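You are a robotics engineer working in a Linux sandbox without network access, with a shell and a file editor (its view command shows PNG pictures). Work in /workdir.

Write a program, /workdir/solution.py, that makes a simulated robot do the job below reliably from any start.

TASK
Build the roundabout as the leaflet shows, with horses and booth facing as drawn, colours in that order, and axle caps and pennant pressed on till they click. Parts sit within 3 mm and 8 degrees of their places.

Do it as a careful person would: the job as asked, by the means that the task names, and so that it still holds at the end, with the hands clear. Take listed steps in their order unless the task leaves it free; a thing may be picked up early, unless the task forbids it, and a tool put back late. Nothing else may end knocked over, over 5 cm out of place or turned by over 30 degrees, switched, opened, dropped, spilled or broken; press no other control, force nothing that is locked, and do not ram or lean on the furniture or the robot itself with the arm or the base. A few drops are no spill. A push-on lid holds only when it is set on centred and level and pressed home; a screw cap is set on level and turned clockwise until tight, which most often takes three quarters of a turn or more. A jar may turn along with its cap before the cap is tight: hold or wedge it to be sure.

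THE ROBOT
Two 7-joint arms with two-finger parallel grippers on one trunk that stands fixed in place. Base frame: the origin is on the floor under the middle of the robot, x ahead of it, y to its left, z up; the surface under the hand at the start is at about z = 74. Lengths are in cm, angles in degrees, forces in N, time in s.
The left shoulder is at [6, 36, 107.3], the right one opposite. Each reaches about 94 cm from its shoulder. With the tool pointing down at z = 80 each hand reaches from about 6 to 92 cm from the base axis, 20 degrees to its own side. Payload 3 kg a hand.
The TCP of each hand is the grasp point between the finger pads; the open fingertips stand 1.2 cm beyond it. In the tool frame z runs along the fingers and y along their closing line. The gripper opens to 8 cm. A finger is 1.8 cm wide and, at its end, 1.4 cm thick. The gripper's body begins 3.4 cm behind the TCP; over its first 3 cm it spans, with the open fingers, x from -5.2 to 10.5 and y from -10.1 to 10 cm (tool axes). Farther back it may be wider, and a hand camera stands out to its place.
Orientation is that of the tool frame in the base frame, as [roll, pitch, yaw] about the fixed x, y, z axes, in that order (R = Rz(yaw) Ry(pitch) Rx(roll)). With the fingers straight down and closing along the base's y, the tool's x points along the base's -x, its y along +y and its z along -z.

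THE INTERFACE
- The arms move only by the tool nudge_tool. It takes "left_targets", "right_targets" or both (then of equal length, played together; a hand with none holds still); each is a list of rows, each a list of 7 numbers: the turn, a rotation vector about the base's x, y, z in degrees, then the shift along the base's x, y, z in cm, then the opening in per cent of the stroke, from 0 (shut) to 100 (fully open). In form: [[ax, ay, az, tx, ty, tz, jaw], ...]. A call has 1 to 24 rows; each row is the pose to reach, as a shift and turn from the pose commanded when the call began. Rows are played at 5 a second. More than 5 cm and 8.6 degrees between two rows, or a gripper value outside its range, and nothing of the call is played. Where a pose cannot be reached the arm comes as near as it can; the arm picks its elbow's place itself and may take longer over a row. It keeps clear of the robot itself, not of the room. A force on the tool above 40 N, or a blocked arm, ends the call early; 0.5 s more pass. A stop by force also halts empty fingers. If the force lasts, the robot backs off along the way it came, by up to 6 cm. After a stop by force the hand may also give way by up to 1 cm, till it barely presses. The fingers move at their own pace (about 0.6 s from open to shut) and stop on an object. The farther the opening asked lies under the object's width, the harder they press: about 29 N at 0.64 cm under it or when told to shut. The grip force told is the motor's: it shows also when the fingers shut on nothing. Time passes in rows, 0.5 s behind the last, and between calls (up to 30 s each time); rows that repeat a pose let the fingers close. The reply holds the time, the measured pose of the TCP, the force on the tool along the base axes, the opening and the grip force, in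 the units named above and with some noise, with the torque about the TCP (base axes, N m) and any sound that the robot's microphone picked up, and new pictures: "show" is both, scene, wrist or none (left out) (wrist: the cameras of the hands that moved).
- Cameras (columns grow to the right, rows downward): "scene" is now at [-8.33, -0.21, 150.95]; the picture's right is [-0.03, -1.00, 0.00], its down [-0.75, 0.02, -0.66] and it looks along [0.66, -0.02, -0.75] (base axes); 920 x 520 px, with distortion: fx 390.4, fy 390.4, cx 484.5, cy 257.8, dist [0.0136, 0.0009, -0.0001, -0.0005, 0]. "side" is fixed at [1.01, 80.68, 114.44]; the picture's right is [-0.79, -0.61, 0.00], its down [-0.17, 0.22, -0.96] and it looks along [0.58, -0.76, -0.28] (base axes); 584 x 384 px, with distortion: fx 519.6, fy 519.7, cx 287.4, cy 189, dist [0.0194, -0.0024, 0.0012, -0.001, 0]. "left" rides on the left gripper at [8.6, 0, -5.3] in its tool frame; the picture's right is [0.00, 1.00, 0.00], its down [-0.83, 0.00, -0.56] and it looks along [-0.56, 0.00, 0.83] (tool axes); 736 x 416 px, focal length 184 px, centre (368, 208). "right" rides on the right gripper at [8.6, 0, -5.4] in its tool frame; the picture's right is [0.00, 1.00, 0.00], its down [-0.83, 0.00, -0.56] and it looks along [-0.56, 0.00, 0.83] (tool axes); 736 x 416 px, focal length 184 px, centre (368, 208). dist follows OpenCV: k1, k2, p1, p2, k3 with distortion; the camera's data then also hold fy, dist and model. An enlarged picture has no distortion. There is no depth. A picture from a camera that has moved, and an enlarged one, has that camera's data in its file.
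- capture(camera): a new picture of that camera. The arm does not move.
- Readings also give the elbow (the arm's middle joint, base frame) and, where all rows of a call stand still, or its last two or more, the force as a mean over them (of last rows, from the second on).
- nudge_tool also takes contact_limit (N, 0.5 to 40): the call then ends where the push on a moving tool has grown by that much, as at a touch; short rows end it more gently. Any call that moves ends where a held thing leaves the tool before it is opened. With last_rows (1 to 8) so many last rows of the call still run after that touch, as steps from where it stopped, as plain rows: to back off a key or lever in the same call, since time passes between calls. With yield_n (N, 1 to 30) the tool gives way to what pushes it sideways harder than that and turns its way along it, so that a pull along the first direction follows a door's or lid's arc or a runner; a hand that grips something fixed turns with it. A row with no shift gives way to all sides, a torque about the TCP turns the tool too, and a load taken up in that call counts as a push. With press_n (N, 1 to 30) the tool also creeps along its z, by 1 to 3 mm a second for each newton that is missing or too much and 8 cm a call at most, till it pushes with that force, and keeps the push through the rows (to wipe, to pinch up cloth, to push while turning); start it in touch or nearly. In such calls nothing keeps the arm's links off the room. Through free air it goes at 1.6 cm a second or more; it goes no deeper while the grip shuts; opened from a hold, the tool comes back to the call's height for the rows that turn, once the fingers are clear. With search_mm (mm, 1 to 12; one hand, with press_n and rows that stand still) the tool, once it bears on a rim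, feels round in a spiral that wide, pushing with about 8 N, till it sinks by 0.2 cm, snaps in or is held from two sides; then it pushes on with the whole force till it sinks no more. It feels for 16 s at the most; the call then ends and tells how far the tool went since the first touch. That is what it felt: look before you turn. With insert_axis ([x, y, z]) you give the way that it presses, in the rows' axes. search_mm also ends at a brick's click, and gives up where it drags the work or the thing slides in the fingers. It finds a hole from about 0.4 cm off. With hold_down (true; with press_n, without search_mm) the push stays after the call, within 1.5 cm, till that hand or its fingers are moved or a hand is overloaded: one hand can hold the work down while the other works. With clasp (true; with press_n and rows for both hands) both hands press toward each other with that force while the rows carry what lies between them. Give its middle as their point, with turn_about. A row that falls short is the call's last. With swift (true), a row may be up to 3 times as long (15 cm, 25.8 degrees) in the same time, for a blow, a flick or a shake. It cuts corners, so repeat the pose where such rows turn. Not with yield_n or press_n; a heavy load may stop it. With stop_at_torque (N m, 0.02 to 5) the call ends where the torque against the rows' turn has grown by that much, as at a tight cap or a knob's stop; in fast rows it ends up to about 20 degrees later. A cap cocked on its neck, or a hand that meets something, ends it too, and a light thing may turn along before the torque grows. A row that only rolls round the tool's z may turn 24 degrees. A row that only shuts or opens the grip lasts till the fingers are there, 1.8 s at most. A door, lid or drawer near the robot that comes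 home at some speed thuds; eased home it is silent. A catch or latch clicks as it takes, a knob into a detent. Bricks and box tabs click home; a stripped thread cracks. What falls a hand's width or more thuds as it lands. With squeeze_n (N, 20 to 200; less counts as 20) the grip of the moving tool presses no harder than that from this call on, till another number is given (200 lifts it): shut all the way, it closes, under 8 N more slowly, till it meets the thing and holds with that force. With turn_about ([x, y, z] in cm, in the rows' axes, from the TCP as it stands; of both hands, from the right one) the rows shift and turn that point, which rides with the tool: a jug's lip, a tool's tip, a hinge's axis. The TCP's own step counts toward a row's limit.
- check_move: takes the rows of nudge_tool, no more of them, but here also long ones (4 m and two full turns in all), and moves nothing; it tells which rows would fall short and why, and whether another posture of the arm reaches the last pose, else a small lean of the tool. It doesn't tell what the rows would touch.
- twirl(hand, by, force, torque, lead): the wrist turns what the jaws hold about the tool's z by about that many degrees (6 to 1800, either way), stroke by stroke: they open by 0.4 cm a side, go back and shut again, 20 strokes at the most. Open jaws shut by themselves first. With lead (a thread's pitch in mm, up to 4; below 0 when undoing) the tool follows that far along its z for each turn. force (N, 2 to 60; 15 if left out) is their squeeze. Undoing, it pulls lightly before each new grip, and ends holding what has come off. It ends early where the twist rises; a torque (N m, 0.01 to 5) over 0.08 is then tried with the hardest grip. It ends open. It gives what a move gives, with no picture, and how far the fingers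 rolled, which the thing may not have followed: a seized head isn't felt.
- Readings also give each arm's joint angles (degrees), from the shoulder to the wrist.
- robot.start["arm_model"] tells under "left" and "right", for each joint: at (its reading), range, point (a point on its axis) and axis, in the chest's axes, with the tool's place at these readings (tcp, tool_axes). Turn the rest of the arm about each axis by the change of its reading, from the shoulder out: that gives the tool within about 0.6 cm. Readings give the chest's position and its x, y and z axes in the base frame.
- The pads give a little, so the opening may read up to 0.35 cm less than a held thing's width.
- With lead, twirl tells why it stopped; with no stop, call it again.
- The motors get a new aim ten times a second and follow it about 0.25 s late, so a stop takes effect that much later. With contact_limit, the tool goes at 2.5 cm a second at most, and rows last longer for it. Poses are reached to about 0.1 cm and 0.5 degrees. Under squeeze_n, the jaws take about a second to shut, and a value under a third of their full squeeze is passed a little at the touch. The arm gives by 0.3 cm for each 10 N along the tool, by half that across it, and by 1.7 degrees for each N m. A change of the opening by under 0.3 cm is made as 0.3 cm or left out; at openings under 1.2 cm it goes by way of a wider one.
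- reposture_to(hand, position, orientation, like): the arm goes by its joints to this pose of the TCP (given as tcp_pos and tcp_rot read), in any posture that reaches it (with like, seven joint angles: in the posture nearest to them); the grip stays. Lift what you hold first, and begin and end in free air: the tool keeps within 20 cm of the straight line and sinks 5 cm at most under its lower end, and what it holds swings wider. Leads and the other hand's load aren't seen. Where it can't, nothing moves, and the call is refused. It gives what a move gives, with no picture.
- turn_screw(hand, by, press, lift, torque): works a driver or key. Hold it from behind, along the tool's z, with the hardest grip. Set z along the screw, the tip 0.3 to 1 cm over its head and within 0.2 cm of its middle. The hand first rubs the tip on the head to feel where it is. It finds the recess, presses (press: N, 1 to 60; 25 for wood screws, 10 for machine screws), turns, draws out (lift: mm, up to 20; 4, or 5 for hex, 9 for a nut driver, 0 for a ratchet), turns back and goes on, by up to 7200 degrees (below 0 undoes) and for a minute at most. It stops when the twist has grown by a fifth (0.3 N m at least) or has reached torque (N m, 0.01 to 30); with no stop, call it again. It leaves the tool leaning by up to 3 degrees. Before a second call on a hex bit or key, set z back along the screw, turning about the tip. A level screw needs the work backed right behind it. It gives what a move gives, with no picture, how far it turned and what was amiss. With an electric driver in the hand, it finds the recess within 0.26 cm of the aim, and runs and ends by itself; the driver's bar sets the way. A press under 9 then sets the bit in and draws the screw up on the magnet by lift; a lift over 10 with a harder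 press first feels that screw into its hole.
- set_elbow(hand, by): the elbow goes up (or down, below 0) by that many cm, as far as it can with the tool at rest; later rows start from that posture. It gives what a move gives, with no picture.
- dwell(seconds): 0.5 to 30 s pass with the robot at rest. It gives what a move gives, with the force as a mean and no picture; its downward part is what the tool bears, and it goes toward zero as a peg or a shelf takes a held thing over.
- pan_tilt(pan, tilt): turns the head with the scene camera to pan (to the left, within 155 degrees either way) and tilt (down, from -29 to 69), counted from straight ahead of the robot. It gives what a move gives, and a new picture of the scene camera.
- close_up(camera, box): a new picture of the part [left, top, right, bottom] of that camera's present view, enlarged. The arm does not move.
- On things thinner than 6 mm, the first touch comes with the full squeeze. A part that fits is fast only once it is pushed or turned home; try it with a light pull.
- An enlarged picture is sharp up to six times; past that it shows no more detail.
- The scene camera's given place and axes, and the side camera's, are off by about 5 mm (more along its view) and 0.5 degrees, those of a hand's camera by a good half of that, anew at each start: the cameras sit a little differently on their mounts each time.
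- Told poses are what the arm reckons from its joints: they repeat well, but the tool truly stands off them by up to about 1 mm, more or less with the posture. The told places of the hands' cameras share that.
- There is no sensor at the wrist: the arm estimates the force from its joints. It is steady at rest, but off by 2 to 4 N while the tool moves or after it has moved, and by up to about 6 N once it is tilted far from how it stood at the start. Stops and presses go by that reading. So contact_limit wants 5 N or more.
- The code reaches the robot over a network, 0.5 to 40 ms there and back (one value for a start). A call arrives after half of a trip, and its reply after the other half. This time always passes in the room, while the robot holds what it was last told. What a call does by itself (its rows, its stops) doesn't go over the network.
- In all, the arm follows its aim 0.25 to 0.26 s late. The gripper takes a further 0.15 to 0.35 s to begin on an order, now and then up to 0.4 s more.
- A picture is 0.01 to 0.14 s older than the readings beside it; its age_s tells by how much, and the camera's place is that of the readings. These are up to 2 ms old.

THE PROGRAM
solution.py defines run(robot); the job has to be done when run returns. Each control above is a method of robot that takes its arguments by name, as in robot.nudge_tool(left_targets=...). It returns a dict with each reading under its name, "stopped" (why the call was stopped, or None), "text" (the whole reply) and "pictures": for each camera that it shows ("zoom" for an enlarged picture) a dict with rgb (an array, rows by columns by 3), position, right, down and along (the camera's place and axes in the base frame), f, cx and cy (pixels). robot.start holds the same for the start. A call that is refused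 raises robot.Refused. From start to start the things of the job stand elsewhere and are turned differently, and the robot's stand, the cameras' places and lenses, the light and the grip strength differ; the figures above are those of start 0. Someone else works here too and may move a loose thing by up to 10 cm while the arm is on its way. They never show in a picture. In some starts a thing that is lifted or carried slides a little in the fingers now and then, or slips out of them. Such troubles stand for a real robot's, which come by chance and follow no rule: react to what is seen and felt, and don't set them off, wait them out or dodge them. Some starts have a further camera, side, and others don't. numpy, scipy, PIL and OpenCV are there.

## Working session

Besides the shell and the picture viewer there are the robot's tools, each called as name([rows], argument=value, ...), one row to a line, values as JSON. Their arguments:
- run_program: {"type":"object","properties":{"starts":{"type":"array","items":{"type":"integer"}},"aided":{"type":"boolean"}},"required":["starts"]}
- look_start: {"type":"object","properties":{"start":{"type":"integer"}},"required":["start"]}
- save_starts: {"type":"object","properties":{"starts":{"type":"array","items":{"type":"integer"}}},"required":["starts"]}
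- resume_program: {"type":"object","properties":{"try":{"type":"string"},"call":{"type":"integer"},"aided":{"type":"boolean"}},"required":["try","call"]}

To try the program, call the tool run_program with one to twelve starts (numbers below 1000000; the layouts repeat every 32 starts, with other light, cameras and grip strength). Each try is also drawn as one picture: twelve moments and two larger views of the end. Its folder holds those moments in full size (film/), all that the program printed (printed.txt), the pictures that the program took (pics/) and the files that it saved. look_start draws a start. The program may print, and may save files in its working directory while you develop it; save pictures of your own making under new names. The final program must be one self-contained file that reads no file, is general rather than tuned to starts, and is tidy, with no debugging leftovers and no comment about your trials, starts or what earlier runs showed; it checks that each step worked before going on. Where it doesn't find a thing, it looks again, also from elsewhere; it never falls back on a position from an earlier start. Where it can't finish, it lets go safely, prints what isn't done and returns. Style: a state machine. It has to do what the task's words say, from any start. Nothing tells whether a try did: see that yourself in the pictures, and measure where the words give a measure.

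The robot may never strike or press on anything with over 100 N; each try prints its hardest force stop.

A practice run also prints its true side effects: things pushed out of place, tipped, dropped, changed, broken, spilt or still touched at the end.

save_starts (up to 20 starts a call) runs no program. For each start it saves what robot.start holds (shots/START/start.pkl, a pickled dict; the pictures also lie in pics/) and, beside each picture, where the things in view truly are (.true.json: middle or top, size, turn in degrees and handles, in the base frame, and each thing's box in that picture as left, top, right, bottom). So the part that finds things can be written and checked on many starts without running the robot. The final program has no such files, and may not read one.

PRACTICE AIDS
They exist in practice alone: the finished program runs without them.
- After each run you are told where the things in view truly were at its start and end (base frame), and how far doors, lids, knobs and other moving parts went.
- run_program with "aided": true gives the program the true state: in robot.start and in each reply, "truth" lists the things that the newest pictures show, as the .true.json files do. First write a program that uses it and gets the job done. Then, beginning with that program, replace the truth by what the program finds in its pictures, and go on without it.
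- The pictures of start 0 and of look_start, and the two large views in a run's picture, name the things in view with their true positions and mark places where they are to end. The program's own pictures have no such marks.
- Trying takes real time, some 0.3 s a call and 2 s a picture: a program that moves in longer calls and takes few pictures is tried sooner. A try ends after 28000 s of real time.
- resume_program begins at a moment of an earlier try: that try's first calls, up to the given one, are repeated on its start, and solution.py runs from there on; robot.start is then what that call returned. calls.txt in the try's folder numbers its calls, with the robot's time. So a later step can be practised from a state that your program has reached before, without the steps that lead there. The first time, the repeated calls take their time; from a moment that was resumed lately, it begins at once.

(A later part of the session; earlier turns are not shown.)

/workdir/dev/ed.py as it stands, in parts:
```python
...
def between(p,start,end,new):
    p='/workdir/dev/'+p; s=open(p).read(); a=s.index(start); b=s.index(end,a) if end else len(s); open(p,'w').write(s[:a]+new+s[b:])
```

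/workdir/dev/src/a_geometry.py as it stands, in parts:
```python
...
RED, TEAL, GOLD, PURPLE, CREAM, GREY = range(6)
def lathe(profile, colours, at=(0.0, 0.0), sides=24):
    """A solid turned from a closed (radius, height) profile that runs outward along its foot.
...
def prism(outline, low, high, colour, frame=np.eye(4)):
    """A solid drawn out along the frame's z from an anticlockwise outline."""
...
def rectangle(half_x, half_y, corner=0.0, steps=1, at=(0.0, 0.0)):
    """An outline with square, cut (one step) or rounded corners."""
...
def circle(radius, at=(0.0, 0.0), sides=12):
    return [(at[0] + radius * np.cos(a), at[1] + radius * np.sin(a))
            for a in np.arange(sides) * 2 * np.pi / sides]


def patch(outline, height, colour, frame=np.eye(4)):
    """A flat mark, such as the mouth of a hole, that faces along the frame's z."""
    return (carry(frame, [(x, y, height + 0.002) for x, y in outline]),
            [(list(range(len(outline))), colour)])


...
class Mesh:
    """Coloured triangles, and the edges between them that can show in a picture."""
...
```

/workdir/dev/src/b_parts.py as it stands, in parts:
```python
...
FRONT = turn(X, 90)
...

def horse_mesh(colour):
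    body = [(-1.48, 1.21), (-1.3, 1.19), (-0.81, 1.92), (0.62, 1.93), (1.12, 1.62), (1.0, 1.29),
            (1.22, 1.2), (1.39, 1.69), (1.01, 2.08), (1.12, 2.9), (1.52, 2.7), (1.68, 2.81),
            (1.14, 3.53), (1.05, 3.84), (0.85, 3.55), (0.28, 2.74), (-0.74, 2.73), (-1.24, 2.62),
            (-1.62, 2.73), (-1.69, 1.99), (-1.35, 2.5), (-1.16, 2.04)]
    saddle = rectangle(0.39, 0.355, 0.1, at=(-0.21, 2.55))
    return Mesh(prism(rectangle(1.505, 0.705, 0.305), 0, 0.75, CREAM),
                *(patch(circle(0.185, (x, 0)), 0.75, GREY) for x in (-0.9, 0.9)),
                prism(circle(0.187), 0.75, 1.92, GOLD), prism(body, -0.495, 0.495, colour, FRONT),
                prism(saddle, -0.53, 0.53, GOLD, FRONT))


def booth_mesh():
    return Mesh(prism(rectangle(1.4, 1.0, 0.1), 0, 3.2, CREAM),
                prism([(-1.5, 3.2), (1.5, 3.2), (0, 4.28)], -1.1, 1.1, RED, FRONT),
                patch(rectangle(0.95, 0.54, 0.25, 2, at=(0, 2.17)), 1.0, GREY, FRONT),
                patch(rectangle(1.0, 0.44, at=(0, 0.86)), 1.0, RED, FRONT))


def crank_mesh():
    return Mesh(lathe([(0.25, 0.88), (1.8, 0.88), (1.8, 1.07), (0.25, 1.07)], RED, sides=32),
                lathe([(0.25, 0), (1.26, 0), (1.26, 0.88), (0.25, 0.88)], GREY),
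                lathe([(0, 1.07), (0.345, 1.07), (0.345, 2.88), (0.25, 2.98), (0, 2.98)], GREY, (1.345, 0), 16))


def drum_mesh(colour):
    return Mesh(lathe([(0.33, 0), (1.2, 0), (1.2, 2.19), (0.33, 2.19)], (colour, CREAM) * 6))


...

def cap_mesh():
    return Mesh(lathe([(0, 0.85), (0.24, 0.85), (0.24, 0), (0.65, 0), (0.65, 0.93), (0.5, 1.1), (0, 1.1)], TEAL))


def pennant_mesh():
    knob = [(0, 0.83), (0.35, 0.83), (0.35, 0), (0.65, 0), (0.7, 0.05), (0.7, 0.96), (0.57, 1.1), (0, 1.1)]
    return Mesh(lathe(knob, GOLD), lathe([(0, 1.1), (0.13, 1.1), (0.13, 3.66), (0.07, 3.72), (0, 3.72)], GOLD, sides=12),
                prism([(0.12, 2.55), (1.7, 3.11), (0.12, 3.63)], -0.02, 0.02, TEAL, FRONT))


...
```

```bash
cd /workdir/dev; cat src/j_job.py; cat x_dev.py
```

```text
# ---------------------------------------------------------------------------------------------
# The job
# ---------------------------------------------------------------------------------------------

class State(Enum):
    SURVEY = auto()
    CALIBRATE = auto()
    REHEARSE = auto()
    CHOOSE = auto()
    SEARCH = auto()
    APPROACH = auto()
    GRASP = auto()
    CARRY = auto()
    LOWER = auto()
    PRESS = auto()
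    RELEASE = auto()
    CHECK = auto()
    INSPECT = auto()
    RETREAT = auto()
    DONE = auto()


TOUCH = 5.0             # N
HEADROOM = 2.0          # that a travelling hand keeps over the heights
LONGEST_HOP = 130.0     # degrees that a joint turns in one swing
DITHER = [(0, 0), (0, 0)] + [polar(0.12, angle) for angle in (0, 180, 90, 270)]


def flight(arm, goal, lowest, heights, points):
    """The lowest clear way to a pose: where to rise to, and the poses and postures to swing through."""
    kinematics = arm.kinematics
    postures = np.array([arm.joints, kinematics.solve([goal])[0][0]])
    for level in np.arange(lowest, max(lowest, 118) + 1, 2.0):
        start, end = (raised(tool, max(level - tool[2, 3], 0)) for tool in (arm.aim, goal))
        postures, misses = kinematics.solve([start, end], postures, rounds=6)
        path = np.linspace(*postures, 40)
        links = kinematics.links(path)
        if (misses.max() < 0.3 and (heights[cells(links)] < links[..., 2]).all()
                and overhang(heights, kinematics.forward(path)[0], points).max() < -HEADROOM):
            hops = np.linspace(*postures, int(np.abs(postures[1] - postures[0]).max() / LONGEST_HOP) + 2)[1:]
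            return start, list(zip([*kinematics.forward(hops)[0][:-1], end], hops))
    return None, []


class Job:
    """The state machine: each state is a method that returns the next state."""

    def __init__(self, robot):
        self.robot = robot
        self.arms = [Arm(robot, side) for side in ("left", "right")]
        self.site = self.head = self.head_fix = self.explained = None
        self.seat = self.plan = self.held = self.origin = self.last_seen = None
        self.errands, self.barred = [], []
        self.tries = collections.Counter()

    def run(self):
        state = State.SURVEY
        while state is not State.DONE:
            state = getattr(self, state.name.lower())()

    def fail(self, reason):
        print("Giving up:", reason)
        return State.RETREAT

    def exhausted(self, what, limit):
        """Counts a try at something for the present seat; tells whether there were too many."""
        self.tries[what, self.seat] += 1
        return self.tries[what, self.seat] > limit

    # Moving

    def body(self, arm):
        """Points on a hand and on what it holds, in the tool frame."""
        points = hand_points(round(max(arm.jaw, arm.opening), 1), 1.0)
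        if self.held and arm is self.plan.arm:
            points = np.concatenate([points, carry(inverse(self.plan.grip), self.held.kind.mesh.points(0.6))])
        return points

    def hovering(self, arm, tool, least=0.0):
        """The pose raised until the hand is over all that stands near."""
        return raised(tool, max(overhang(self.site.wide(self.held), [tool], self.body(arm))[0], least))

    def fly(self, arm, goal):
        """Takes a hand up, over all that is in the way, and down to a pose."""
        heights, points = self.site.wide(self.held), self.body(arm)
        for lowest in (min(arm.aim[2, 3], goal[2, 3]), 106):
            start, hops = flight(arm, goal, lowest, heights, points)
            if hops and arm.move(start, rest=0) and all(arm.swing(*hop) for hop in hops):
                return distance(arm.aim, goal) < 0.05 or arm.move(goal, stride=2.5)
        return False

    def travel(self, arm, goal):
        """Parks the other hand and brings this one to a pose, if need be by way of open space."""
        self.park([other for other in self.arms if other is not arm and goal is not arm.park])
        hub = (48, arm.park[1, 3] / 2, 100)
        return self.fly(arm, goal) or all(
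            self.fly(arm, stop) for stop in (pose(arm.aim[:3, :3], hub), pose(goal[:3, :3], hub), goal))

    def park(self, arms):
        for arm in arms:
            if distance(arm.tool, arm.park) > 1:
                self.travel(arm, arm.park)

    def visit(self, point, yaws):
        """Brings a hand over a point, its camera looking toward one of the yaws; gives its arm."""
        heights, choices = self.site.wide(), []
        for arm in self.arms:
            tools = np.array([self.hovering(arm, hand_pose(point, yaw)) for yaw in yaws])
            costs = strain(arm, tools, heights) + (tools[:, 2, 3] - point[2]) / 4 + distance(arm.tool, tools[0]) / 40
            choices += [(cost, arm, tool) for cost, tool in zip(costs, tools) if np.isfinite(cost)]
        choices.sort(key=lambda choice: choice[0])
        return next((arm for _, arm, tool in choices[:3] if self.travel(arm, tool)), None)

    # Looking

    def head_view(self):
        self.park(self.arms)
        view = scene_view(self.robot)
        view.camera = view.camera @ self.head_fix
        return view

    def look_at(self, arm, thing, margin):
        """An enlarged view of a thing, in which the fingers and all other things can hide it."""
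        view = arm.look(carry(thing.pose, thing.kind.mesh.vertices), margin)
        return view.behind(self.site.items(thing) + arm.fingers)

    def sight(self, arm, thing):
        """Measures where a loose thing lies, or forgets it if it is not there; tells which."""
        seen = relocate(thing, self.look_at(arm, thing, 1.5), 1.0)
        if seen.score < LIKELY:
            self.forget(thing)
        else:
            thing.pose, thing.faced = seen.pose, seen.faced
        return thing in self.site.loose

    def forget(self, thing):
        self.site.loose.remove(thing)
        self.last_seen = thing.middle

    def note_found(self, things):
        """Adds loose parts to what is known, so that they no longer count as clutter."""
        self.site.loose += things
        self.explained |= cv2.dilate(silhouette(self.head, [thing.item for thing in things]), disc(8)) > 0
        self.site.clutter = clutter(self.head, self.explained)

    def missing(self):
        """The kinds of the parts that are neither fitted nor known to lie somewhere."""
        wanted = collections.Counter(seat.kind for seat in SEATS if seat not in self.site.fitted)
        return list((wanted - collections.Counter(thing.kind for thing in self.site.loose)).elements())

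    def still_held(self):
        """Measures how the part sits in the fingers; tells whether it is there."""
        plan, thing = self.plan, self.held
        arm = plan.arm
        thing.pose = arm.tool @ inverse(plan.grip)
        if arm.opening < 0.4 * plan.width:
            return False
        seen = refit(thing, self.look_at(arm, thing, 0.8))
        if seen.score > LIKELY:
            thing.pose, plan.grip = seen.pose, inverse(seen.pose) @ arm.tool
        return True

    def measure_seat(self):
        """Finds the deck, or else the base with what is on its mast, and so the plan's seat."""
        plan, site = self.plan, self.site
        arm, seat, frame = plan.arm, plan.seat, site.where(plan.seat)
        if seat.on_deck:
            group, spread = [site.fitted[DECK_SEAT]], (0.1, 0.1, 0.07, 1.0, 1.0, 3.0)
        else:
            group = [thing for other, thing in site.fitted.items() if other.on_mast]
            spread = (0.15, 0.15, 0.07, 0.2, 0.2, 0.7)
        items = [(BASE, site.base)] * (not seat.on_deck) + [thing.item for thing in group]
        screens = [thing.item for thing in (*site.fitted.values(), *site.loose) if thing not in group] + arm.fingers
        origin = items[0][1]
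        view = arm.look([frame[:3, 3], plan.thing.middle, origin[:3, 3]], 5.5)
        step = track(items, screens, view, spread)
        plan.frame = nudged(origin, step) @ inverse(origin) @ frame
        if seat.on_deck:
            site.move_deck(nudged(origin, step))
        else:
            site.move_base(nudged(origin, step * (1, 1, 0, 0, 0, 1)))

    # Choosing

    def adopt(self, plans):
        """Takes the best of the plans whose poses have not been found out of reach."""
        def allowed(plan):
            return not any(arm is plan.arm and min(distance(tool, plan.pick), distance(tool, plan.place)) < 2.5
                           for arm, tool in self.barred)

        plan = next(filter(allowed, sorted(plans, key=lambda plan: plan.cost)), None)
        self.plan = plan or self.plan
        return bool(plan)

    def put_back(self):
        """Changes the plan so that the held part goes back to where it was taken from."""
        self.plan = replace(self.plan, frame=None, stance=self.origin @ inverse(self.plan.grip))
        return State.CARRY

    def lost(self):
        """The part has left the fingers: it has to be found again."""
        print(f"The {self.held.kind.name} slipped out of the fingers.")
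        self.forget(self.held)
        self.held = None
        return State.SEARCH

    # States

    def survey(self):
        """Finds the base with the head camera."""
        for arm in self.arms:
            arm.move(raised(arm.tool, max(108 - arm.tool[2, 3], 0)), rest=0)
            arm.move(arm.park)
        self.head = scene_view(self.robot)
        base, score = find_base(self.head)
        if score < 0.5:
            return self.fail("the base is not in sight") if self.exhausted("survey", 2) else State.SURVEY
        self.explained = cv2.dilate(silhouette(self.head, [(BASE, base)]), disc(8)) > 0
        self.head_fix = inverse(base) @ self.head.camera
        level = shift(*base[:2, 3], TABLE_HEIGHT + PLATE_HEIGHT) @ turn(Z, heading(base[:, 0]))
        self.site = Site(self.arms, level, clutter(self.head, self.explained))
        return State.CALIBRATE

    def calibrate(self):
        """Finds how the three cameras sit from their views of the base, then finds the parts."""
        site, bases = self.site, []
        middle, plate = carry(site.base, BASE.middle * (1, 1, 0)), carry(site.base, BASE.vertices * (1, 1, 0))
        for arm in self.arms:
            views, bearing = [], arm.kinematics.bearing(middle)
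            over = middle + (*polar(-8, bearing), 18 + self.tries["calibrate", None])
            for yaw, lean in ((-75, 0), (0, 18), (75, 0), (0, -18)):
                self.travel(arm, hand_pose(over, bearing + yaw, lean))
                arm.table_hue = arm.table_hue if views else arm.look().commonest_hue()
                views.append(arm.look(plate, 0.5))
            found = calibrate(views, site.base)
            if not found:
                return self.fail("a hand camera doesn't find the base") if self.exhausted("calibrate", 2) else State.CALIBRATE
            arm.mount = arm.mount @ nudged(np.eye(4), found[0])
            bases.append(found[1])
        spot = np.mean([base[:2, 3] for base in bases], axis=0)
        site.base = shift(*spot, TABLE_HEIGHT + PLATE_HEIGHT) @ turn(Z, heading(sum(bases)[:, 0]))
        for arm, base in zip(self.arms, bases):
            arm.offset = shift(*(site.base - base)[:3, 3])
            arm.tool, arm.aim = arm.offset @ arm.tool, arm.offset @ arm.aim
        told = self.head.camera
        step = align([(BASE, self.head, lambda step: inverse(nudged(told, step)) @ site.base)], [0.5] * 6,
                     (3, 2, 2), difference(told, site.base @ self.head_fix))
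        self.head.camera = nudged(told, step)
        self.head_fix = inverse(told) @ self.head.camera
        self.note_found(detect(self.head, self.missing(), TABLE_HEIGHT, site.items()))
        return State.REHEARSE

    def rehearse(self):
        """Finds the parts that the growing model would shut in, to move them out beforehand."""
        future = copy.copy(self.site)
        future.loose, future.fitted = list(future.loose), dict(future.fitted)
        for seat in SEATS:
            things = [thing for thing in future.loose if thing.kind is seat.kind]
            if things:
                plans = [plan for thing in things for plan in Planner(future, thing, seat).options()[:1]]
                future.loose.remove(min(plans, key=lambda plan: plan.cost).thing if plans else things[0])
                self.errands += [] if plans else things[:1]
            future.fitted[seat] = Thing(seat.kind, future.where(seat))
        return State.CHOOSE

    def choose(self):
        """Picks the next part to move and a plan for it."""
        self.errands = [thing for thing in self.errands if thing in self.site.loose]
        self.seat = next((seat for seat in SEATS if seat not in self.site.fitted), None)
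        if not self.seat:
            return State.INSPECT
        if self.exhausted("choose", 16):
            return self.fail(f"the {self.seat.kind.name} would not go on")
        if self.errands:
            if self.adopt(Planner(self.site, self.errands[0], None).options()):
                return State.APPROACH
            self.errands.pop(0)
            return State.CHOOSE
        things = [thing for thing in self.site.loose if thing.kind is self.seat.kind]
        if not things:
            return State.SEARCH
        if self.adopt([plan for thing in things for plan in Planner(self.site, thing, self.seat).options()]):
            return State.APPROACH
        if self.exhausted("clear the way", 3):
            return self.fail(f"no hand can take the {self.seat.kind.name}")
        others = [other for other in self.site.loose if other is not things[0]]
        self.errands = sorted(others, key=lambda other: length(other.middle - things[0].middle))[:1]
        return State.CHOOSE

    def search(self):
        """Looks for the parts whose places are not known."""
        if self.exhausted("search", 4):
            return self.fail(f"the {self.seat.kind.name} is nowhere to be seen")
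        view = self.head_view()
        self.note_found(detect(view, self.missing(), TABLE_HEIGHT, self.site.items()))
        return State.CHOOSE

    def approach(self):
        """Hovers over the part and measures where it lies."""
        plan = self.plan
        arm, thing = plan.arm, plan.thing
        arm.jaw = min(plan.width + 3.5, STROKE)
        if not self.travel(arm, self.hovering(arm, plan.pick, 2.0)) or not arm.reaches(plan.pick):
            self.barred.append((arm, plan.pick))
            return State.CHOOSE
        if not self.sight(arm, thing):
            return State.SEARCH
        if not thing.faced:
            thing.faced = True
            other = self.visit(thing.middle, hand_yaw(plan.pick) + np.array([-90, 90]))
            return State.CHOOSE if not other or self.sight(other, thing) else State.SEARCH
        plans = Planner(self.site, thing, plan.seat).options()
        for other in plans:
            other.cost -= 2.0 * (other.arm is arm and distance(other.pick, plan.pick) < 1.2)
        if not self.adopt(plans):
            return State.CHOOSE
        if self.plan.arm is arm and distance(self.plan.pick, plan.pick) < 1.5:
            return State.GRASP
        return State.CHOOSE if self.exhausted("approach", 10) else State.APPROACH

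    def grasp(self):
        """Goes down round the part, shuts the fingers and lifts it."""
        plan = self.plan
        arm, thing = plan.arm, plan.thing
        above = raised(plan.pick, arm.tool[2, 3] - plan.pick[2, 3])
        arm.move(above, jaw=plan.width + 2 * GAP, rest=4)
        arm.move(plan.pick, stride=0.5, contact_limit=TOUCH)
        if arm.tool[2, 3] - plan.pick[2, 3] < 0.2:
            if arm.stopped:
                arm.move(raised(arm.tool, 0.08))
            arm.grip(0)
        if arm.jaw or not -0.45 < arm.opening - plan.width < 0.25:
            arm.grip(plan.width + 2 * GAP)
            arm.move(above)
            self.barred += [(arm, plan.pick)] * self.exhausted("grasp", 1)
            return State.CHOOSE
        gripped = inverse(arm.tool) @ thing.pose
        gripped[1, 3] = inverse(plan.grip)[1, 3]
        self.held, self.origin, plan.grip = thing, arm.tool, inverse(gripped)
        arm.move(above, stride=1.5)
        return State.CARRY

    def carry(self):
        """Brings the part over its place and lines it up."""
        plan = self.plan
        arm = plan.arm
        if not self.still_held():
            return self.lost()
        over = plan.over
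        if distance(arm.tool, over) > 1 and not (self.travel(arm, over) and arm.reaches(plan.place)):
            self.barred.append((arm, plan.place))
            return State.LOWER if self.exhausted("carry", 6) else self.put_back()
        for _ in range(3):
            if not self.still_held():
                return self.lost()
            if plan.seated:
                self.measure_seat()
            over, before = plan.over, arm.tool
            arm.move(over, rest=2)
            if distance(before, over) < 0.15:
                break
        return State.LOWER

    def lower(self):
        """Lowers the part until it is in its place or meets something."""
        plan = self.plan
        arm, seat, above = plan.arm, plan.seat, plan.arm.aim
        drop = above[2, 3] - plan.place[2, 3]
        if not plan.seated:
            arm.move(raised(above, -drop), stride=0.25, contact_limit=TOUCH)
            return State.RELEASE
        threaded = min(drop, HOVER + 0.8)
        aside = shift(*DITHER[self.tries["thread", seat] % len(DITHER)])
        if aside[:2, 3].any():
            arm.move(aside @ above)
        arm.sounds.clear()
        arm.move(raised(aside @ above, -threaded), stride=0.15, contact_limit=TOUCH)
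        if above[2, 3] - arm.tool[2, 3] < min(threaded - 0.25, HOVER + 0.35):
            arm.move(above)
            self.tries["thread", seat] += 1
            return State.CARRY if self.tries["thread", seat] % len(DITHER) else self.put_back()
        if seat.pressed:
            return State.PRESS
        for _ in range(3):
            if arm.tool[2, 3] - plan.place[2, 3] > 0.1:
                arm.move(raised(arm.aim, plan.place[2, 3] - arm.aim[2, 3]), stride=0.45, contact_limit=TOUCH + 1)
            if arm.tool[2, 3] - (plan.frame @ plan.grip)[2, 3] < seat.fall:
                break
        return State.RELEASE

    def press(self):
        """Pushes a cap or the pennant home."""
        arm = self.plan.arm
        for force in (16, 24, 30):
            if not arm.sounds:
                arm.move(arm.aim, rest=12, press_n=force, insert_axis=[0, 0, -1])
        return State.RELEASE

    def release(self):
        """Lets go and rises."""
        plan = self.plan
        arm = plan.arm
        if arm.stopped:
            arm.move(raised(arm.tool, 0.05))
        self.held.pose = arm.tool @ inverse(plan.grip)
        arm.grip(arm.opening + 2 * GAP + 0.1)
        self.held = None
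        arm.move(self.hovering(arm, arm.aim, 2.0), stride=1.0)
        arm.grip(min(plan.width + 3.5, STROKE))
        return State.CHECK

    def check(self):
        """Sees where the part has come to rest."""
        plan, site = self.plan, self.site
        thing = plan.thing
        if thing in self.errands:
            self.errands.remove(thing)
        if plan.seated:
            thing.pose = shift(*thing.pose[:2, 3], plan.frame[2, 3]) @ turn(Z, heading(thing.pose[:, 0]))
        elif tilt(thing.pose) < STANDS + 5:
            thing.pose = shift(*thing.pose[:2, 3], TABLE_HEIGHT) @ turn(Z, heading(thing.pose[:, 0]))
        if self.sight(plan.arm, thing) and plan.seated and sits(thing, plan.frame):
            site.loose.remove(thing)
            thing.pose = site.where(plan.seat) @ turn(Z, twist(thing, plan.frame))
            site.fitted[plan.seat] = thing
            self.barred = []
        return State.CHOOSE

    def inspect(self):
        """Looks the finished model over."""
        return State.RETREAT

    def retreat(self):
        """Parks both hands and tells what is left undone."""
        if self.site:
            self.park(self.arms)
        undone = [seat.kind.name for seat in SEATS if not self.site or seat not in self.site.fitted]
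        print("Not fitted: " + ", ".join(undone) if undone else "The roundabout is built.")
        return State.DONE


def twist(thing, place):
    """By how much a thing is turned from the nearest of the ways in which it looks right in its place."""
    period = thing.kind.period
    return wrapped(heading((inverse(place) @ thing.pose)[:, 0]), period) if period else 0.0


def sits(thing, place):
    """Whether a thing is well within the tolerance of its place."""
    return length((thing.pose - place)[:3, 3]) < 0.25 and abs(twist(thing, place)) < 7


def run(robot):
    Job(robot).run()


# ---- development only ----
import pickle,time,traceback
np.set_printoptions(precision=2,suppress=True,linewidth=200)
_log=open('log.txt','w'); _n=[0]; _calls=[0]; _job=[None]
def LOG(*a): print(*a,file=_log,flush=True)
def _ov(view,items,name,text=''):
    im=np.clip(view.rgb.astype(np.float32)*1.3,0,255).astype(np.uint8)
    for mesh,T in items:
        for p in contour(mesh,inverse(view.camera)@T,view,5).pixels:
            x,y=int(round(p[0])),int(round(p[1])); im[y:y+1,x:x+1]=(0,255,0)
    im=np.ascontiguousarray(im[::-1,::-1]) if view.tool is not None else im
    _n[0]+=1; cv2.putText(im,f'{_n[0]} {name} {text}',(4,16),0,.55,(255,255,0),2)
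    cv2.imwrite(f'v{_n[0]:03d}_{name}.jpg',im[...,::-1],[1,90]); return _n[0]
def _keep(view,name,**k):
    names={id(v):n for n,v in globals().items() if isinstance(v,Mesh)}; names.update({id(v.mesh):n for n,v in globals().items() if isinstance(v,Kind)})
    pickle.dump(dict(rgb=view.rgb,f=view.focal,cx=view.centre[0]+.5,cy=view.centre[1]+.5,camera=view.camera,tool=view.tool,hue=view.table_hue,screens=[(names[id(m)],view.camera@w) for m,w in view.screens],**k),open(name+'.pkl','wb'))
def _wrapfit(name):
    f=globals()[name]
    def g(thing,view,*a,**k):
        r=f(thing,view,*a,**k); n=_ov(view,[r.item],name,f'{thing.kind.name} {r.score:.2f}'); _keep(view,f'k{n:03d}',kind=thing.kind.name,guess=thing.pose,found=r.pose)
        LOG(f'   #{n} {name} {thing.kind.name} {r.score:.2f} moved',difference(thing.pose,r.pose),'at',r.pose[:3,3],f'yaw {heading(r.pose[:,0]):.1f} tilt {tilt(r.pose):.1f}','' if r.faced or name=='refit' else 'UNFACED'); return r
    globals()[name]=g
for _f in('relocate','refit'): _wrapfit(_f)
_detect=detect
def detect(view,wanted,level,known):
    r=_detect(view,wanted,level,known); n=_ov(view,[t.item for t in r],'detect'); _keep(view,f'k{n:03d}')
    LOG(f'   #{n} detect {len(r)}/{len(wanted)}',[(t.kind.name,round(float(t.score),2),t.middle[:2].round(1).tolist(),round(tilt(t.pose))) for t in r if t.score<.75 or len(wanted)<9]); return r
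_track=track
def track(items,screens,view,spread):
    step=_track(items,screens,view,spread); o=items[0][1]; M=nudged(o,step)@inverse(o); v=view.behind(screens+[(m,M@w) for m,w in items])
    n=_ov(v,[(m,M@w) for m,w in items],'seat'); _keep(view.behind(screens),f'k{n:03d}',guess=o,found=M@o)
    LOG(f'   #{n} seat',step,f'{max(support(m,M@w,v) for m,w in items):.2f}'); return step
def _wrapstate(name):
    f=getattr(Job,name)
    def g(self):
        _job[0]=self; t=time.process_time(); r=f(self); p=self.plan; x=''
        if p and name in('choose','approach') and r in(State.APPROACH,State.GRASP): x=f'{p.thing.kind.name} {p.arm.side} {"seat" if p.seated else "table"} c{p.cost:.1f} w{p.width} pick {p.pick[:3,3]} y{wrapped(hand_yaw(p.pick)):.0f} l{lean_of(p.pick):.0f} place {p.place[:3,3]} y{wrapped(hand_yaw(p.place)):.0f} l{lean_of(p.place):.0f}'
        if name in('carry','release','check') and r in(State.LOWER,State.CHECK,State.CHOOSE): return r
        if p and name in('grasp','lower','press'): x=f'open {p.arm.opening} F {p.arm.force} off {difference(p.place,p.arm.tool)[:3] if name!="grasp" else ""}'
        if name=='calibrate': x=[(a.mount[:3,3],a.offset[:3,3]) for a in self.arms]
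        if name=='rehearse': x=[t.kind.name for t in self.errands]
        LOG(f'[{_calls[0]}] {name}->{r.name}',x,f'({time.process_time()-t:.1f}s)'); return r
    setattr(Job,name,g)
for _s in State:
    if _s is not State.DONE: _wrapstate(_s.name.lower())
NAMES={'idler gear':IDLER,'red crank wheel':CRANK,'roundabout deck':DECK,'purple striped drum':PURPLE_DRUM,'red striped drum':RED_DRUM,'striped canopy':CANOPY,'thrust collar':COLLAR,'large gear':GEAR,'pay booth':BOOTH,'red horse':RED_HORSE,'teal horse':TEAL_HORSE,'yellow horse':YELLOW_HORSE,'axle cap':CAP}
class _Spy:
    def __init__(s,r): s.r=r; s.start=r.start; s.Refused=r.Refused; s.keys=set(r.start); s.wall=99; s.said=set()
    def __getattr__(s,n):
        def f(**k):
            _calls[0]+=1
            try: r=getattr(s.r,n)(**k)
            except s.Refused as e: LOG(f'   call {_calls[0]} {n} REFUSED',e,k.get('hand'),np.round(k.get('position',0))); raise
            if n=='check_move' and 'every row' not in r['text']: LOG('   check:',r['text'][:150])
            if n!='check_move':
                new={a:b for a,b in r.items() if a not in s.keys and a not in('pictures','truth','text','stopped') and not any(w in a for w in('joints allow','mean force','stopped in'))}
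                if r['stopped'] or new and n in('nudge_tool','reposture_to'): LOG(f'   call {_calls[0]}:',(r['stopped'] or '')[:70],new,[(r[a+'_tcp_pos'],r[a+'_force']) for a in('left','right') if a+'_targets' in k])
            j=_job[0]
            if j and j.site and 'right_elbow' in r:
                w=MAP_CORNER[1]+CELL*np.argmax(j.site.clutter[400]<200); s.wall=min(s.wall,r['right_elbow'][1]-w)
            if 'truth' in r and j and j.site:
                for t in r['truth']:
                    c=np.array(t['centre']); k=NAMES.get(t['name'])
                    if k and j.site.loose and not any(o.kind is k and length((o.middle-c)[:2])<1.0 or (j.held is o and o.kind is k) for o in [*j.site.loose,*j.site.fitted.values()]) and (t['name'],*c.round()) not in s.said:
                        s.said.add((t['name'],*c.round())); LOG(f'   TRUTH call {_calls[0]}: {t["name"]} at',c,'unknown')
            return r
        return f
def run(robot):
    spy=_Spy(robot)
    try: Job(spy).run()
    except Exception: LOG(traceback.format_exc()); raise
    finally: LOG('elbow-wall',spy.wall,'cpu',time.process_time())
```

```bash
cd /workdir/dev; cat > e1.py <<'EOF'
from ed import *
between('src/b_parts.py','def horse_mesh(colour):','def booth_mesh():','''def horse_mesh(colour):
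    body = [(-1.5, 1.18), (-1.34, 1.22), (-0.83, 1.94), (0.61, 1.94), (1.11, 1.62), (0.98, 1.31),
            (1.23, 1.21), (1.4, 1.72), (1.02, 2.08), (1.1, 2.92), (1.52, 2.74), (1.7, 2.87),
            (1.15, 3.54), (1.05, 3.87), (0.9, 3.52), (0.3, 2.82), (-0.75, 2.76), (-1.25, 2.65),
            (-1.61, 2.77), (-1.7, 1.96), (-1.36, 2.52), (-1.13, 2.01)]
    saddle = rectangle(0.385, 0.35, 0.1, at=(-0.205, 2.57))
    return Mesh(prism(rectangle(1.51, 0.705, 0.3), 0, 0.77, CREAM),
                *(patch(circle(0.185, (x, 0)), 0.77, GREY) for x in (-0.9, 0.9)),
                prism(circle(0.187), 0.77, 1.94, GOLD), prism(body, -0.5, 0.5, colour, FRONT),
                prism(saddle, -0.53, 0.53, GOLD, FRONT))


''')
between('src/b_parts.py','def crank_mesh():','def drum_mesh(colour):','''def crank_mesh():
    wheel = [(0.25, 0.875), (1.754, 0.875), (1.8, 0.921), (1.8, 1.024), (1.754, 1.07), (0.25, 1.07)]
    handle = [(0, 1.07), (0.345, 1.07), (0.345, 2.86), (0.25, 2.97), (0, 2.97)]
    return Mesh(lathe(wheel, RED, sides=32), lathe(handle, GREY, (1.35, 0), 16),
                lathe([(0.25, 0), (1.265, 0), (1.265, 0.875), (0.25, 0.875)], GREY))


''')
between('src/b_parts.py','def cap_mesh():','def pennant_mesh():','''def cap_mesh():
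    return Mesh(lathe([(0, 0.85), (0.24, 0.85), (0.24, 0), (0.605, 0), (0.65, 0.045), (0.65, 0.945),
                       (0.5, 1.1), (0, 1.1)], TEAL))


''')
EOF
cat ed.py; python e1.py; sed -n '/def horse_mesh/,/def pennant_mesh/p' src/b_parts.py | head -70; cat env.py dbg.py brief.py; ls runs | head -50; ls /workdir
```

```text
def sub(p,*pairs):
    p='/workdir/dev/'+p; s=open(p).read()
    for a,b in pairs:
        assert s.count(a)==1,(p,a,s.count(a))
        s=s.replace(a,b)
    open(p,'w').write(s)
def between(p,start,end,new):
    p='/workdir/dev/'+p; s=open(p).read(); a=s.index(start); b=s.index(end,a) if end else len(s); open(p,'w').write(s[:a]+new+s[b:])
def horse_mesh(colour):
    body = [(-1.5, 1.18), (-1.34, 1.22), (-0.83, 1.94), (0.61, 1.94), (1.11, 1.62), (0.98, 1.31),
            (1.23, 1.21), (1.4, 1.72), (1.02, 2.08), (1.1, 2.92), (1.52, 2.74), (1.7, 2.87),
            (1.15, 3.54), (1.05, 3.87), (0.9, 3.52), (0.3, 2.82), (-0.75, 2.76), (-1.25, 2.65),
            (-1.61, 2.77), (-1.7, 1.96), (-1.36, 2.52), (-1.13, 2.01)]
    saddle = rectangle(0.385, 0.35, 0.1, at=(-0.205, 2.57))
    return Mesh(prism(rectangle(1.51, 0.705, 0.3), 0, 0.77, CREAM),
                *(patch(circle(0.185, (x, 0)), 0.77, GREY) for x in (-0.9, 0.9)),
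                prism(circle(0.187), 0.77, 1.94, GOLD), prism(body, -0.5, 0.5, colour, FRONT),
                prism(saddle, -0.53, 0.53, GOLD, FRONT))


def booth_mesh():
    return Mesh(prism(rectangle(1.4, 1.0, 0.1), 0, 3.2, CREAM),
                prism([(-1.5, 3.2), (1.5, 3.2), (0, 4.28)], -1.1, 1.1, RED, FRONT),
                patch(rectangle(0.95, 0.54, 0.25, 2, at=(0, 2.17)), 1.0, GREY, FRONT),
                patch(rectangle(1.0, 0.44, at=(0, 0.86)), 1.0, RED, FRONT))


def crank_mesh():
    wheel = [(0.25, 0.875), (1.754, 0.875), (1.8, 0.921), (1.8, 1.024), (1.754, 1.07), (0.25, 1.07)]
    handle = [(0, 1.07), (0.345, 1.07), (0.345, 2.86), (0.25, 2.97), (0, 2.97)]
    return Mesh(lathe(wheel, RED, sides=32), lathe(handle, GREY, (1.35, 0), 16),
                lathe([(0.25, 0), (1.265, 0), (1.265, 0.875), (0.25, 0.875)], GREY))


def drum_mesh(colour):
    return Mesh(lathe([(0.33, 0), (1.2, 0), (1.2, 2.19), (0.33, 2.19)], (colour, CREAM) * 6))


def canopy_mesh():
    return Mesh(lathe([(0.9, 0), (5.71, 0), (5.71, 0.57), (0.9, 1.8)], (RED, CREAM) * 8, sides=48),
                hub(0.9, 0.34, 1.6, 2.65))


def cap_mesh():
    return Mesh(lathe([(0, 0.85), (0.24, 0.85), (0.24, 0), (0.605, 0), (0.65, 0.045), (0.65, 0.945),
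                       (0.5, 1.1), (0, 1.1)], TEAL))


def pennant_mesh():
import glob as _g
for _f in sorted(_g.glob('/workdir/dev/src/[a-x]_*.py'))+['/workdir/dev/dbg.py']:
    exec(compile(open(_f).read(),_f,'exec'))
import pickle,glob,os,sys,time,json
from PIL import Image
np.set_printoptions(precision=3,suppress=True,linewidth=170)
def overlay(view,items,scale=1,gain=1.5,flip=True,crop=None):
    im=np.clip(view.rgb.astype(np.float32)*gain,0,255).astype(np.uint8)
    im=cv2.resize(im,None,fx=scale,fy=scale,interpolation=cv2.INTER_CUBIC)
    for mesh,T in items:
        l=contour(mesh,inverse(view.camera)@T,view,4/scale)
        for p in (l.pixels+.5)*scale-.5:
            x,y=int(round(p[0])),int(round(p[1]))
            im[y:y+1,x:x+1]=(0,255,0)
    if crop is not None:
        im=im[:,max(0,im.shape[1]//2-crop*scale//2):im.shape[1]//2+crop*scale//2]
    return np.ascontiguousarray(im[::-1,::-1] if flip else im)
def sheet(ims,cols,path):
    H=max(i.shape[0] for i in ims);W=max(i.shape[1] for i in ims)
    ims=[np.pad(i,((0,H-i.shape[0]),(0,W-i.shape[1]),(0,0))) for i in ims]
    while len(ims)%cols: ims.append(ims[0]*0)
    Image.fromarray(np.vstack([np.hstack(ims[i:i+cols]) for i in range(0,len(ims),cols)])).save(path)
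def label(im,t):
    cv2.putText(im,t,(4,14),0,.45,(255,255,0),1); return im
def loadv(path,mount=None,shade=None):
    p=pickle.load(open(path,'rb'))
    cam=p['camera'] if mount is None else p['tool']@mount
    v=View(p,cam,shade,p['tool']); v.pic=p
    if shade is None: v.table_hue=v.commonest_hue()
    return v
NAMES={'idler gear':IDLER,'red crank wheel':CRANK,'roundabout deck':DECK,'purple striped drum':PURPLE_DRUM,'red striped drum':RED_DRUM,'striped canopy':CANOPY,'thrust collar':COLLAR,'large gear':GEAR,'pay booth':BOOTH,'red horse':RED_HORSE,'teal horse':TEAL_HORSE,'yellow horse':YELLOW_HORSE,'axle cap':CAP}
ALL=[BOOTH,COLLAR,GEAR,IDLER,CRANK,CAP,CAP,DECK,RED_HORSE,RED_HORSE,TEAL_HORSE,TEAL_HORSE,YELLOW_HORSE,YELLOW_HORSE,PURPLE_DRUM,RED_DRUM,CANOPY,PENNANT]
def truth(s):
    out={}
    for f in glob.glob(f'/workdir/shots/{s%32}/**/*.true.json',recursive=True):
        d=json.load(open(f))
        for t in (d if isinstance(d,list) else d.get('things',d)): out[t['name'],tuple(t['centre'])]=t
    return list(out.values())
def loadk(run,n):
    p=pickle.load(open(glob.glob(f'/workdir/runs/{run}')[0]+f'/k{n:03d}.pkl','rb')); v=View(p,p['camera'],p['hue'],p['tool'])
    g=lambda n:(lambda o:o.mesh if isinstance(o,Kind) else o)(globals()[n])
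    v=v.behind([(g(n),w) for n,w in p['screens']]); v.pic=p; v.items=[(n,w) for n,w in p['screens']]
    if 'kind' in p: v.thing=Thing(next(k for k in ALL if k.name==p['kind']),p['guess'])
    return v
import sys,glob,re
# prints only the unusual lines of run logs
for pat in sys.argv[1:]:
  for run in sorted(glob.glob(f'/workdir/runs/{pat}')):
    print('==',run[14:]); last=''; part=''; n=0
    for l in open(run+'/log.txt'):
        l=l.rstrip(); show=True
        m=re.match(r'\s+#\d+ (relocate|refit) (.*?) ([\d.]+) moved \[(.*?)\]',l)
        if m:
            v=[abs(float(x)) for x in m[4].split()]
            show=float(m[3])<.62 or max(v[:3])>(.35 if m[1]=='relocate' else .2) or max(v[3:])>(8 if m[1]=='relocate' else 3.5)
            l=re.sub(r'\s+',' ',l)
        elif re.match(r'\s+#\d+ seat',l):
            v=[abs(float(x)) for x in l[l.index('[')+1:l.index(']')].split()]; show=max(v[:3])>.15 or v[5]>1.5 or float(l.split()[-1])<.6
        elif re.match(r'\[\d+\] (survey->CAL|calibrate->REH|rehearse->CHOOSE \[\]|approach->GRASP|grasp->CARRY|lower->RELEASE|lower->PRESS|press->|retreat|inspect->RET|search->CHOOSE)',l): show=False
        elif 'choose->APPROACH' in l:
            part=l; show=' table ' in l
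        elif "{'heard': 'snap'}" in l: n+=1; show=False
        elif re.match(r'\s+#1 detect 18/18 \[\]',l): show=False
        if show:
            if part and part!=l: print(re.sub(r'\s+',' ',part)[:150].replace('choose->APPROACH','>>'))
            part=''
            print('  '+re.sub(r'\s+',' ',l.replace('the force on the tool changed by as much','force').replace('stopped in row','stop'))[:int(230)])
    print('  snaps',n)
dev
pics
runs
shots
solution.py
start0ls: cannot access 'runs': No such file or directory
```

```bash
cd /workdir/dev; cat t26.py; echo ------; cat t27.py; echo ------; cat t18.py; nproc; free -g
```

```text
from env import *
d='/workdir/runs/021_start0/pics/'
def L(n,hue=None):
    p=json.load(open(d+n+'.json')); p['rgb']=np.array(Image.open(d+n+'.png').convert('RGB')); v=View(p,told_camera(p),hue); return v
hue=L('016_left').commonest_hue(); print(hue, L('017_zoom').commonest_hue())
ims=[]
for n in('017','020','024','027'):
    v=L(n+'_zoom',hue); b,s=find_base(v); print(b[:3,3],heading(b[:,0]),s); ims.append(overlay(v,[(BASE,b)]))
    g=shift(64.7,8,76)@turn(Z,-90); b,s=fit_base([g],v,2.5);  print('  ',b[:3,3],heading(b[:,0]),s)
sheet(ims,2,'s1.png')
------
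from env import *
import re
out=collections.defaultdict(list)
for run in sorted(sum((glob.glob(f'/workdir/runs/{p}') for p in sys.argv[1:]),[])):
    L=open(run+'/log.txt').read().split('\n')
    for i,l in enumerate(L):
        m=re.match(r'\s+#(\d+) refit',l)
        if m and 'grasp->CARRY' in L[i-1]:
            v=loadk(run[14:],int(m[1])); t=v.thing; mesh=t.kind.mesh
            if tilt(t.pose)>10: continue
            r=refine(mesh,t.pose,[v],(.3,.3,.3,0,0,1),.15); ray=unit(t.middle-v.camera[:3,3]); d=(r-t.pose)[:3,3]
            up=np.cross(v.camera[:3,0],ray)
            out[t.kind.name.split()[-1] if 'gear' not in t.kind.name else t.kind.name].append((lean_of(v.tool),d@ray,d@up,d@v.camera[:3,0],likeness(mesh,r,v)))
for k,a in out.items():
    a=np.array(a); print(f'{k:11s} n{len(a)} along {a[:,1].mean():+.2f}±{a[:,1].std():.2f} up {a[:,2].mean():+.2f}±{a[:,2].std():.2f} side {a[:,3].mean():+.2f}±{a[:,3].std():.2f} score {a[:,4].mean():.2f} min {a[:,4].min():.2f}',' '.join(f'{x[0]:.0f}:{x[1]:+.2f}' for x in sorted(map(tuple,a))[:12]))
------
from env import *
class R: pass
def fake(s):
    r=R(); r.start=pickle.load(open(f'../shots/{s}/start.pkl','rb')); return r
def survey(s):
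    f=f'det{s}.pkl'; v=loadv(f'../runs/011_start{s}/scene.pkl')
    if not os.path.exists(f):
        B,sc=find_base(v); cam=v.camera
        Bt=shift(round((B[0,3]-64.7)/5)*5+64.7,round((B[1,3]-8)/5)*5+8,76)@turn(Z,-90)
        x=align([(BASE,v,lambda x:inverse(nudged(cam,x))@Bt)],[.5]*6,[3,2,2],start=difference(cam,Bt@inverse(B)@cam)); v.camera=nudged(cam,x)
        th=detect(v,ALL,74,[(BASE,Bt)]); print('detected',len(th),min(t.score for t in th),[t.kind.name for t in th if tilt(t.pose)>5])
        pickle.dump((Bt,v.camera,[(ALL.index(t.kind),t.pose,t.score) for t in th]),open(f,'wb'))
    Bt,v.camera,th=pickle.load(open(f,'rb')); th=[Thing(ALL[k],p,sc) for k,p,sc in th]
    known=cv2.dilate(silhouette(v,[(BASE,Bt)]+[(t.kind.mesh,t.pose) for t in th]),disc(8))>0
    r=fake(s); site=Site([Arm(r,'left'),Arm(r,'right')],Bt,clutter(v,known)); site.loose=th
    return site
def show(p): return f'{p.arm.side[0]} {"seat" if p.seated else "table"} c{p.cost:.1f} pick {p.pick[:3,3].round(1)} y{hand_yaw(p.pick):.0f} l{lean_of(p.pick):.0f} place {p.place[:3,3].round(1)} y{hand_yaw(p.place):.0f} l{lean_of(p.place):.0f} inset{1.2-carry(inverse(p.grip),p.thing.kind.pinches[0][0])[2]:.2f}'
if __name__=='__main__':
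  for s in map(int,sys.argv[1:]):
    site=survey(s); print('start',s,site.base[:3,3])
    for seat in SEATS:
        for k in range(3):
            t=time.time(); plans=[]
            for th in site.loose:
                if th.kind is seat.kind:
                    P=Planner(site,th,seat); plans+=P.options(P.picks(site.arms))
            if not plans: print(seat.kind.name,'NONE'); site.fitted[seat]=Thing(seat.kind,site.where(seat)); break
            p=min(plans,key=lambda p:p.cost); print(f'{seat.kind.name:14s}',show(p),f'fall {p.target[2,3]-(site.where(seat)[2,3] if p.seated else 74):.2f} t{time.time()-t:.1f}')
            if p.seated: site.loose.remove(p.thing); site.fitted[seat]=Thing(seat.kind,site.where(seat)); break
            p.thing.pose=shift(*p.target[:2,3],74)@turn(Z,heading(p.target[:,0])) if tilt(p.target)<20 else p.target
2
               total        used        free      shared  buff/cache   available
Mem:               3           0           3           0           0           3
Swap:              0           0           0
```

```bash
cd /workdir/dev; ls /workdir/runs | tr '\n' ' '; du -sh /workdir/runs; df -h /workdir | tail -1; python t26.py; head -12 /workdir/runs/021_start0/log.txt | cut -c1-250
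```

```text
003_start0 004_start0 005_start0 006_start0 007_start0 008_start0 009_start0 009_start1 009_start18 009_start2 010_start0 011_start20 011_start3 011_start4 011_start5 011_start6 011_start7 012_start0 013_start3 014_start3 015_start3 016_start3 017_start3 018_start3 019_start3 020_start3 021_start0 021_start1 021_start2 021_start4 1.4G	/workdir/runs
/dev/vda        252G  3.1G   79G   4% /
[ 0.063 -0.086] [ 0.023 -0.058]
[64.868  6.79  75.27 ] 90.21280933344177 0.6808459727765745
   [64.863  7.645 75.248] -89.70284532777657 0.9453405675566358
[64.274  7.79  75.302] -89.86317746255835 0.5878003289841349
   [65.453  7.796 75.354] -89.78366855182692 0.9573956996100126
[63.676  8.338 75.311] -89.75452816146087 0.5191680648688465
   [63.676  8.339 75.311] -89.7544840535425 0.5195475244699271
[64.947  8.079 75.114] -89.7641262544472 0.9604735062525979
   [64.948  8.078 75.114] -89.76435568806949 0.96046256051668
[11] survey->CALIBRATE  (3.0s)
[24] calibrate->CALIBRATE [(array([ 8.44, -0.03, -5.35]), array([0., 0., 0.])), (array([ 8.63, -0.02, -5.39]), array([0., 0., 0.]))] (1.6s)
[37] calibrate->CALIBRATE [(array([ 8.44, -0.03, -5.35]), array([0., 0., 0.])), (array([ 8.63, -0.02, -5.39]), array([0., 0., 0.]))] (1.2s)
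[50] calibrate->RETREAT [(array([ 8.44, -0.03, -5.35]), array([0., 0., 0.])), (array([ 8.63, -0.02, -5.39]), array([0., 0., 0.]))] (1.4s)
[52] retreat->DONE  (0.1s)
elbow-wall 15.39 cpu 7.82281378
```

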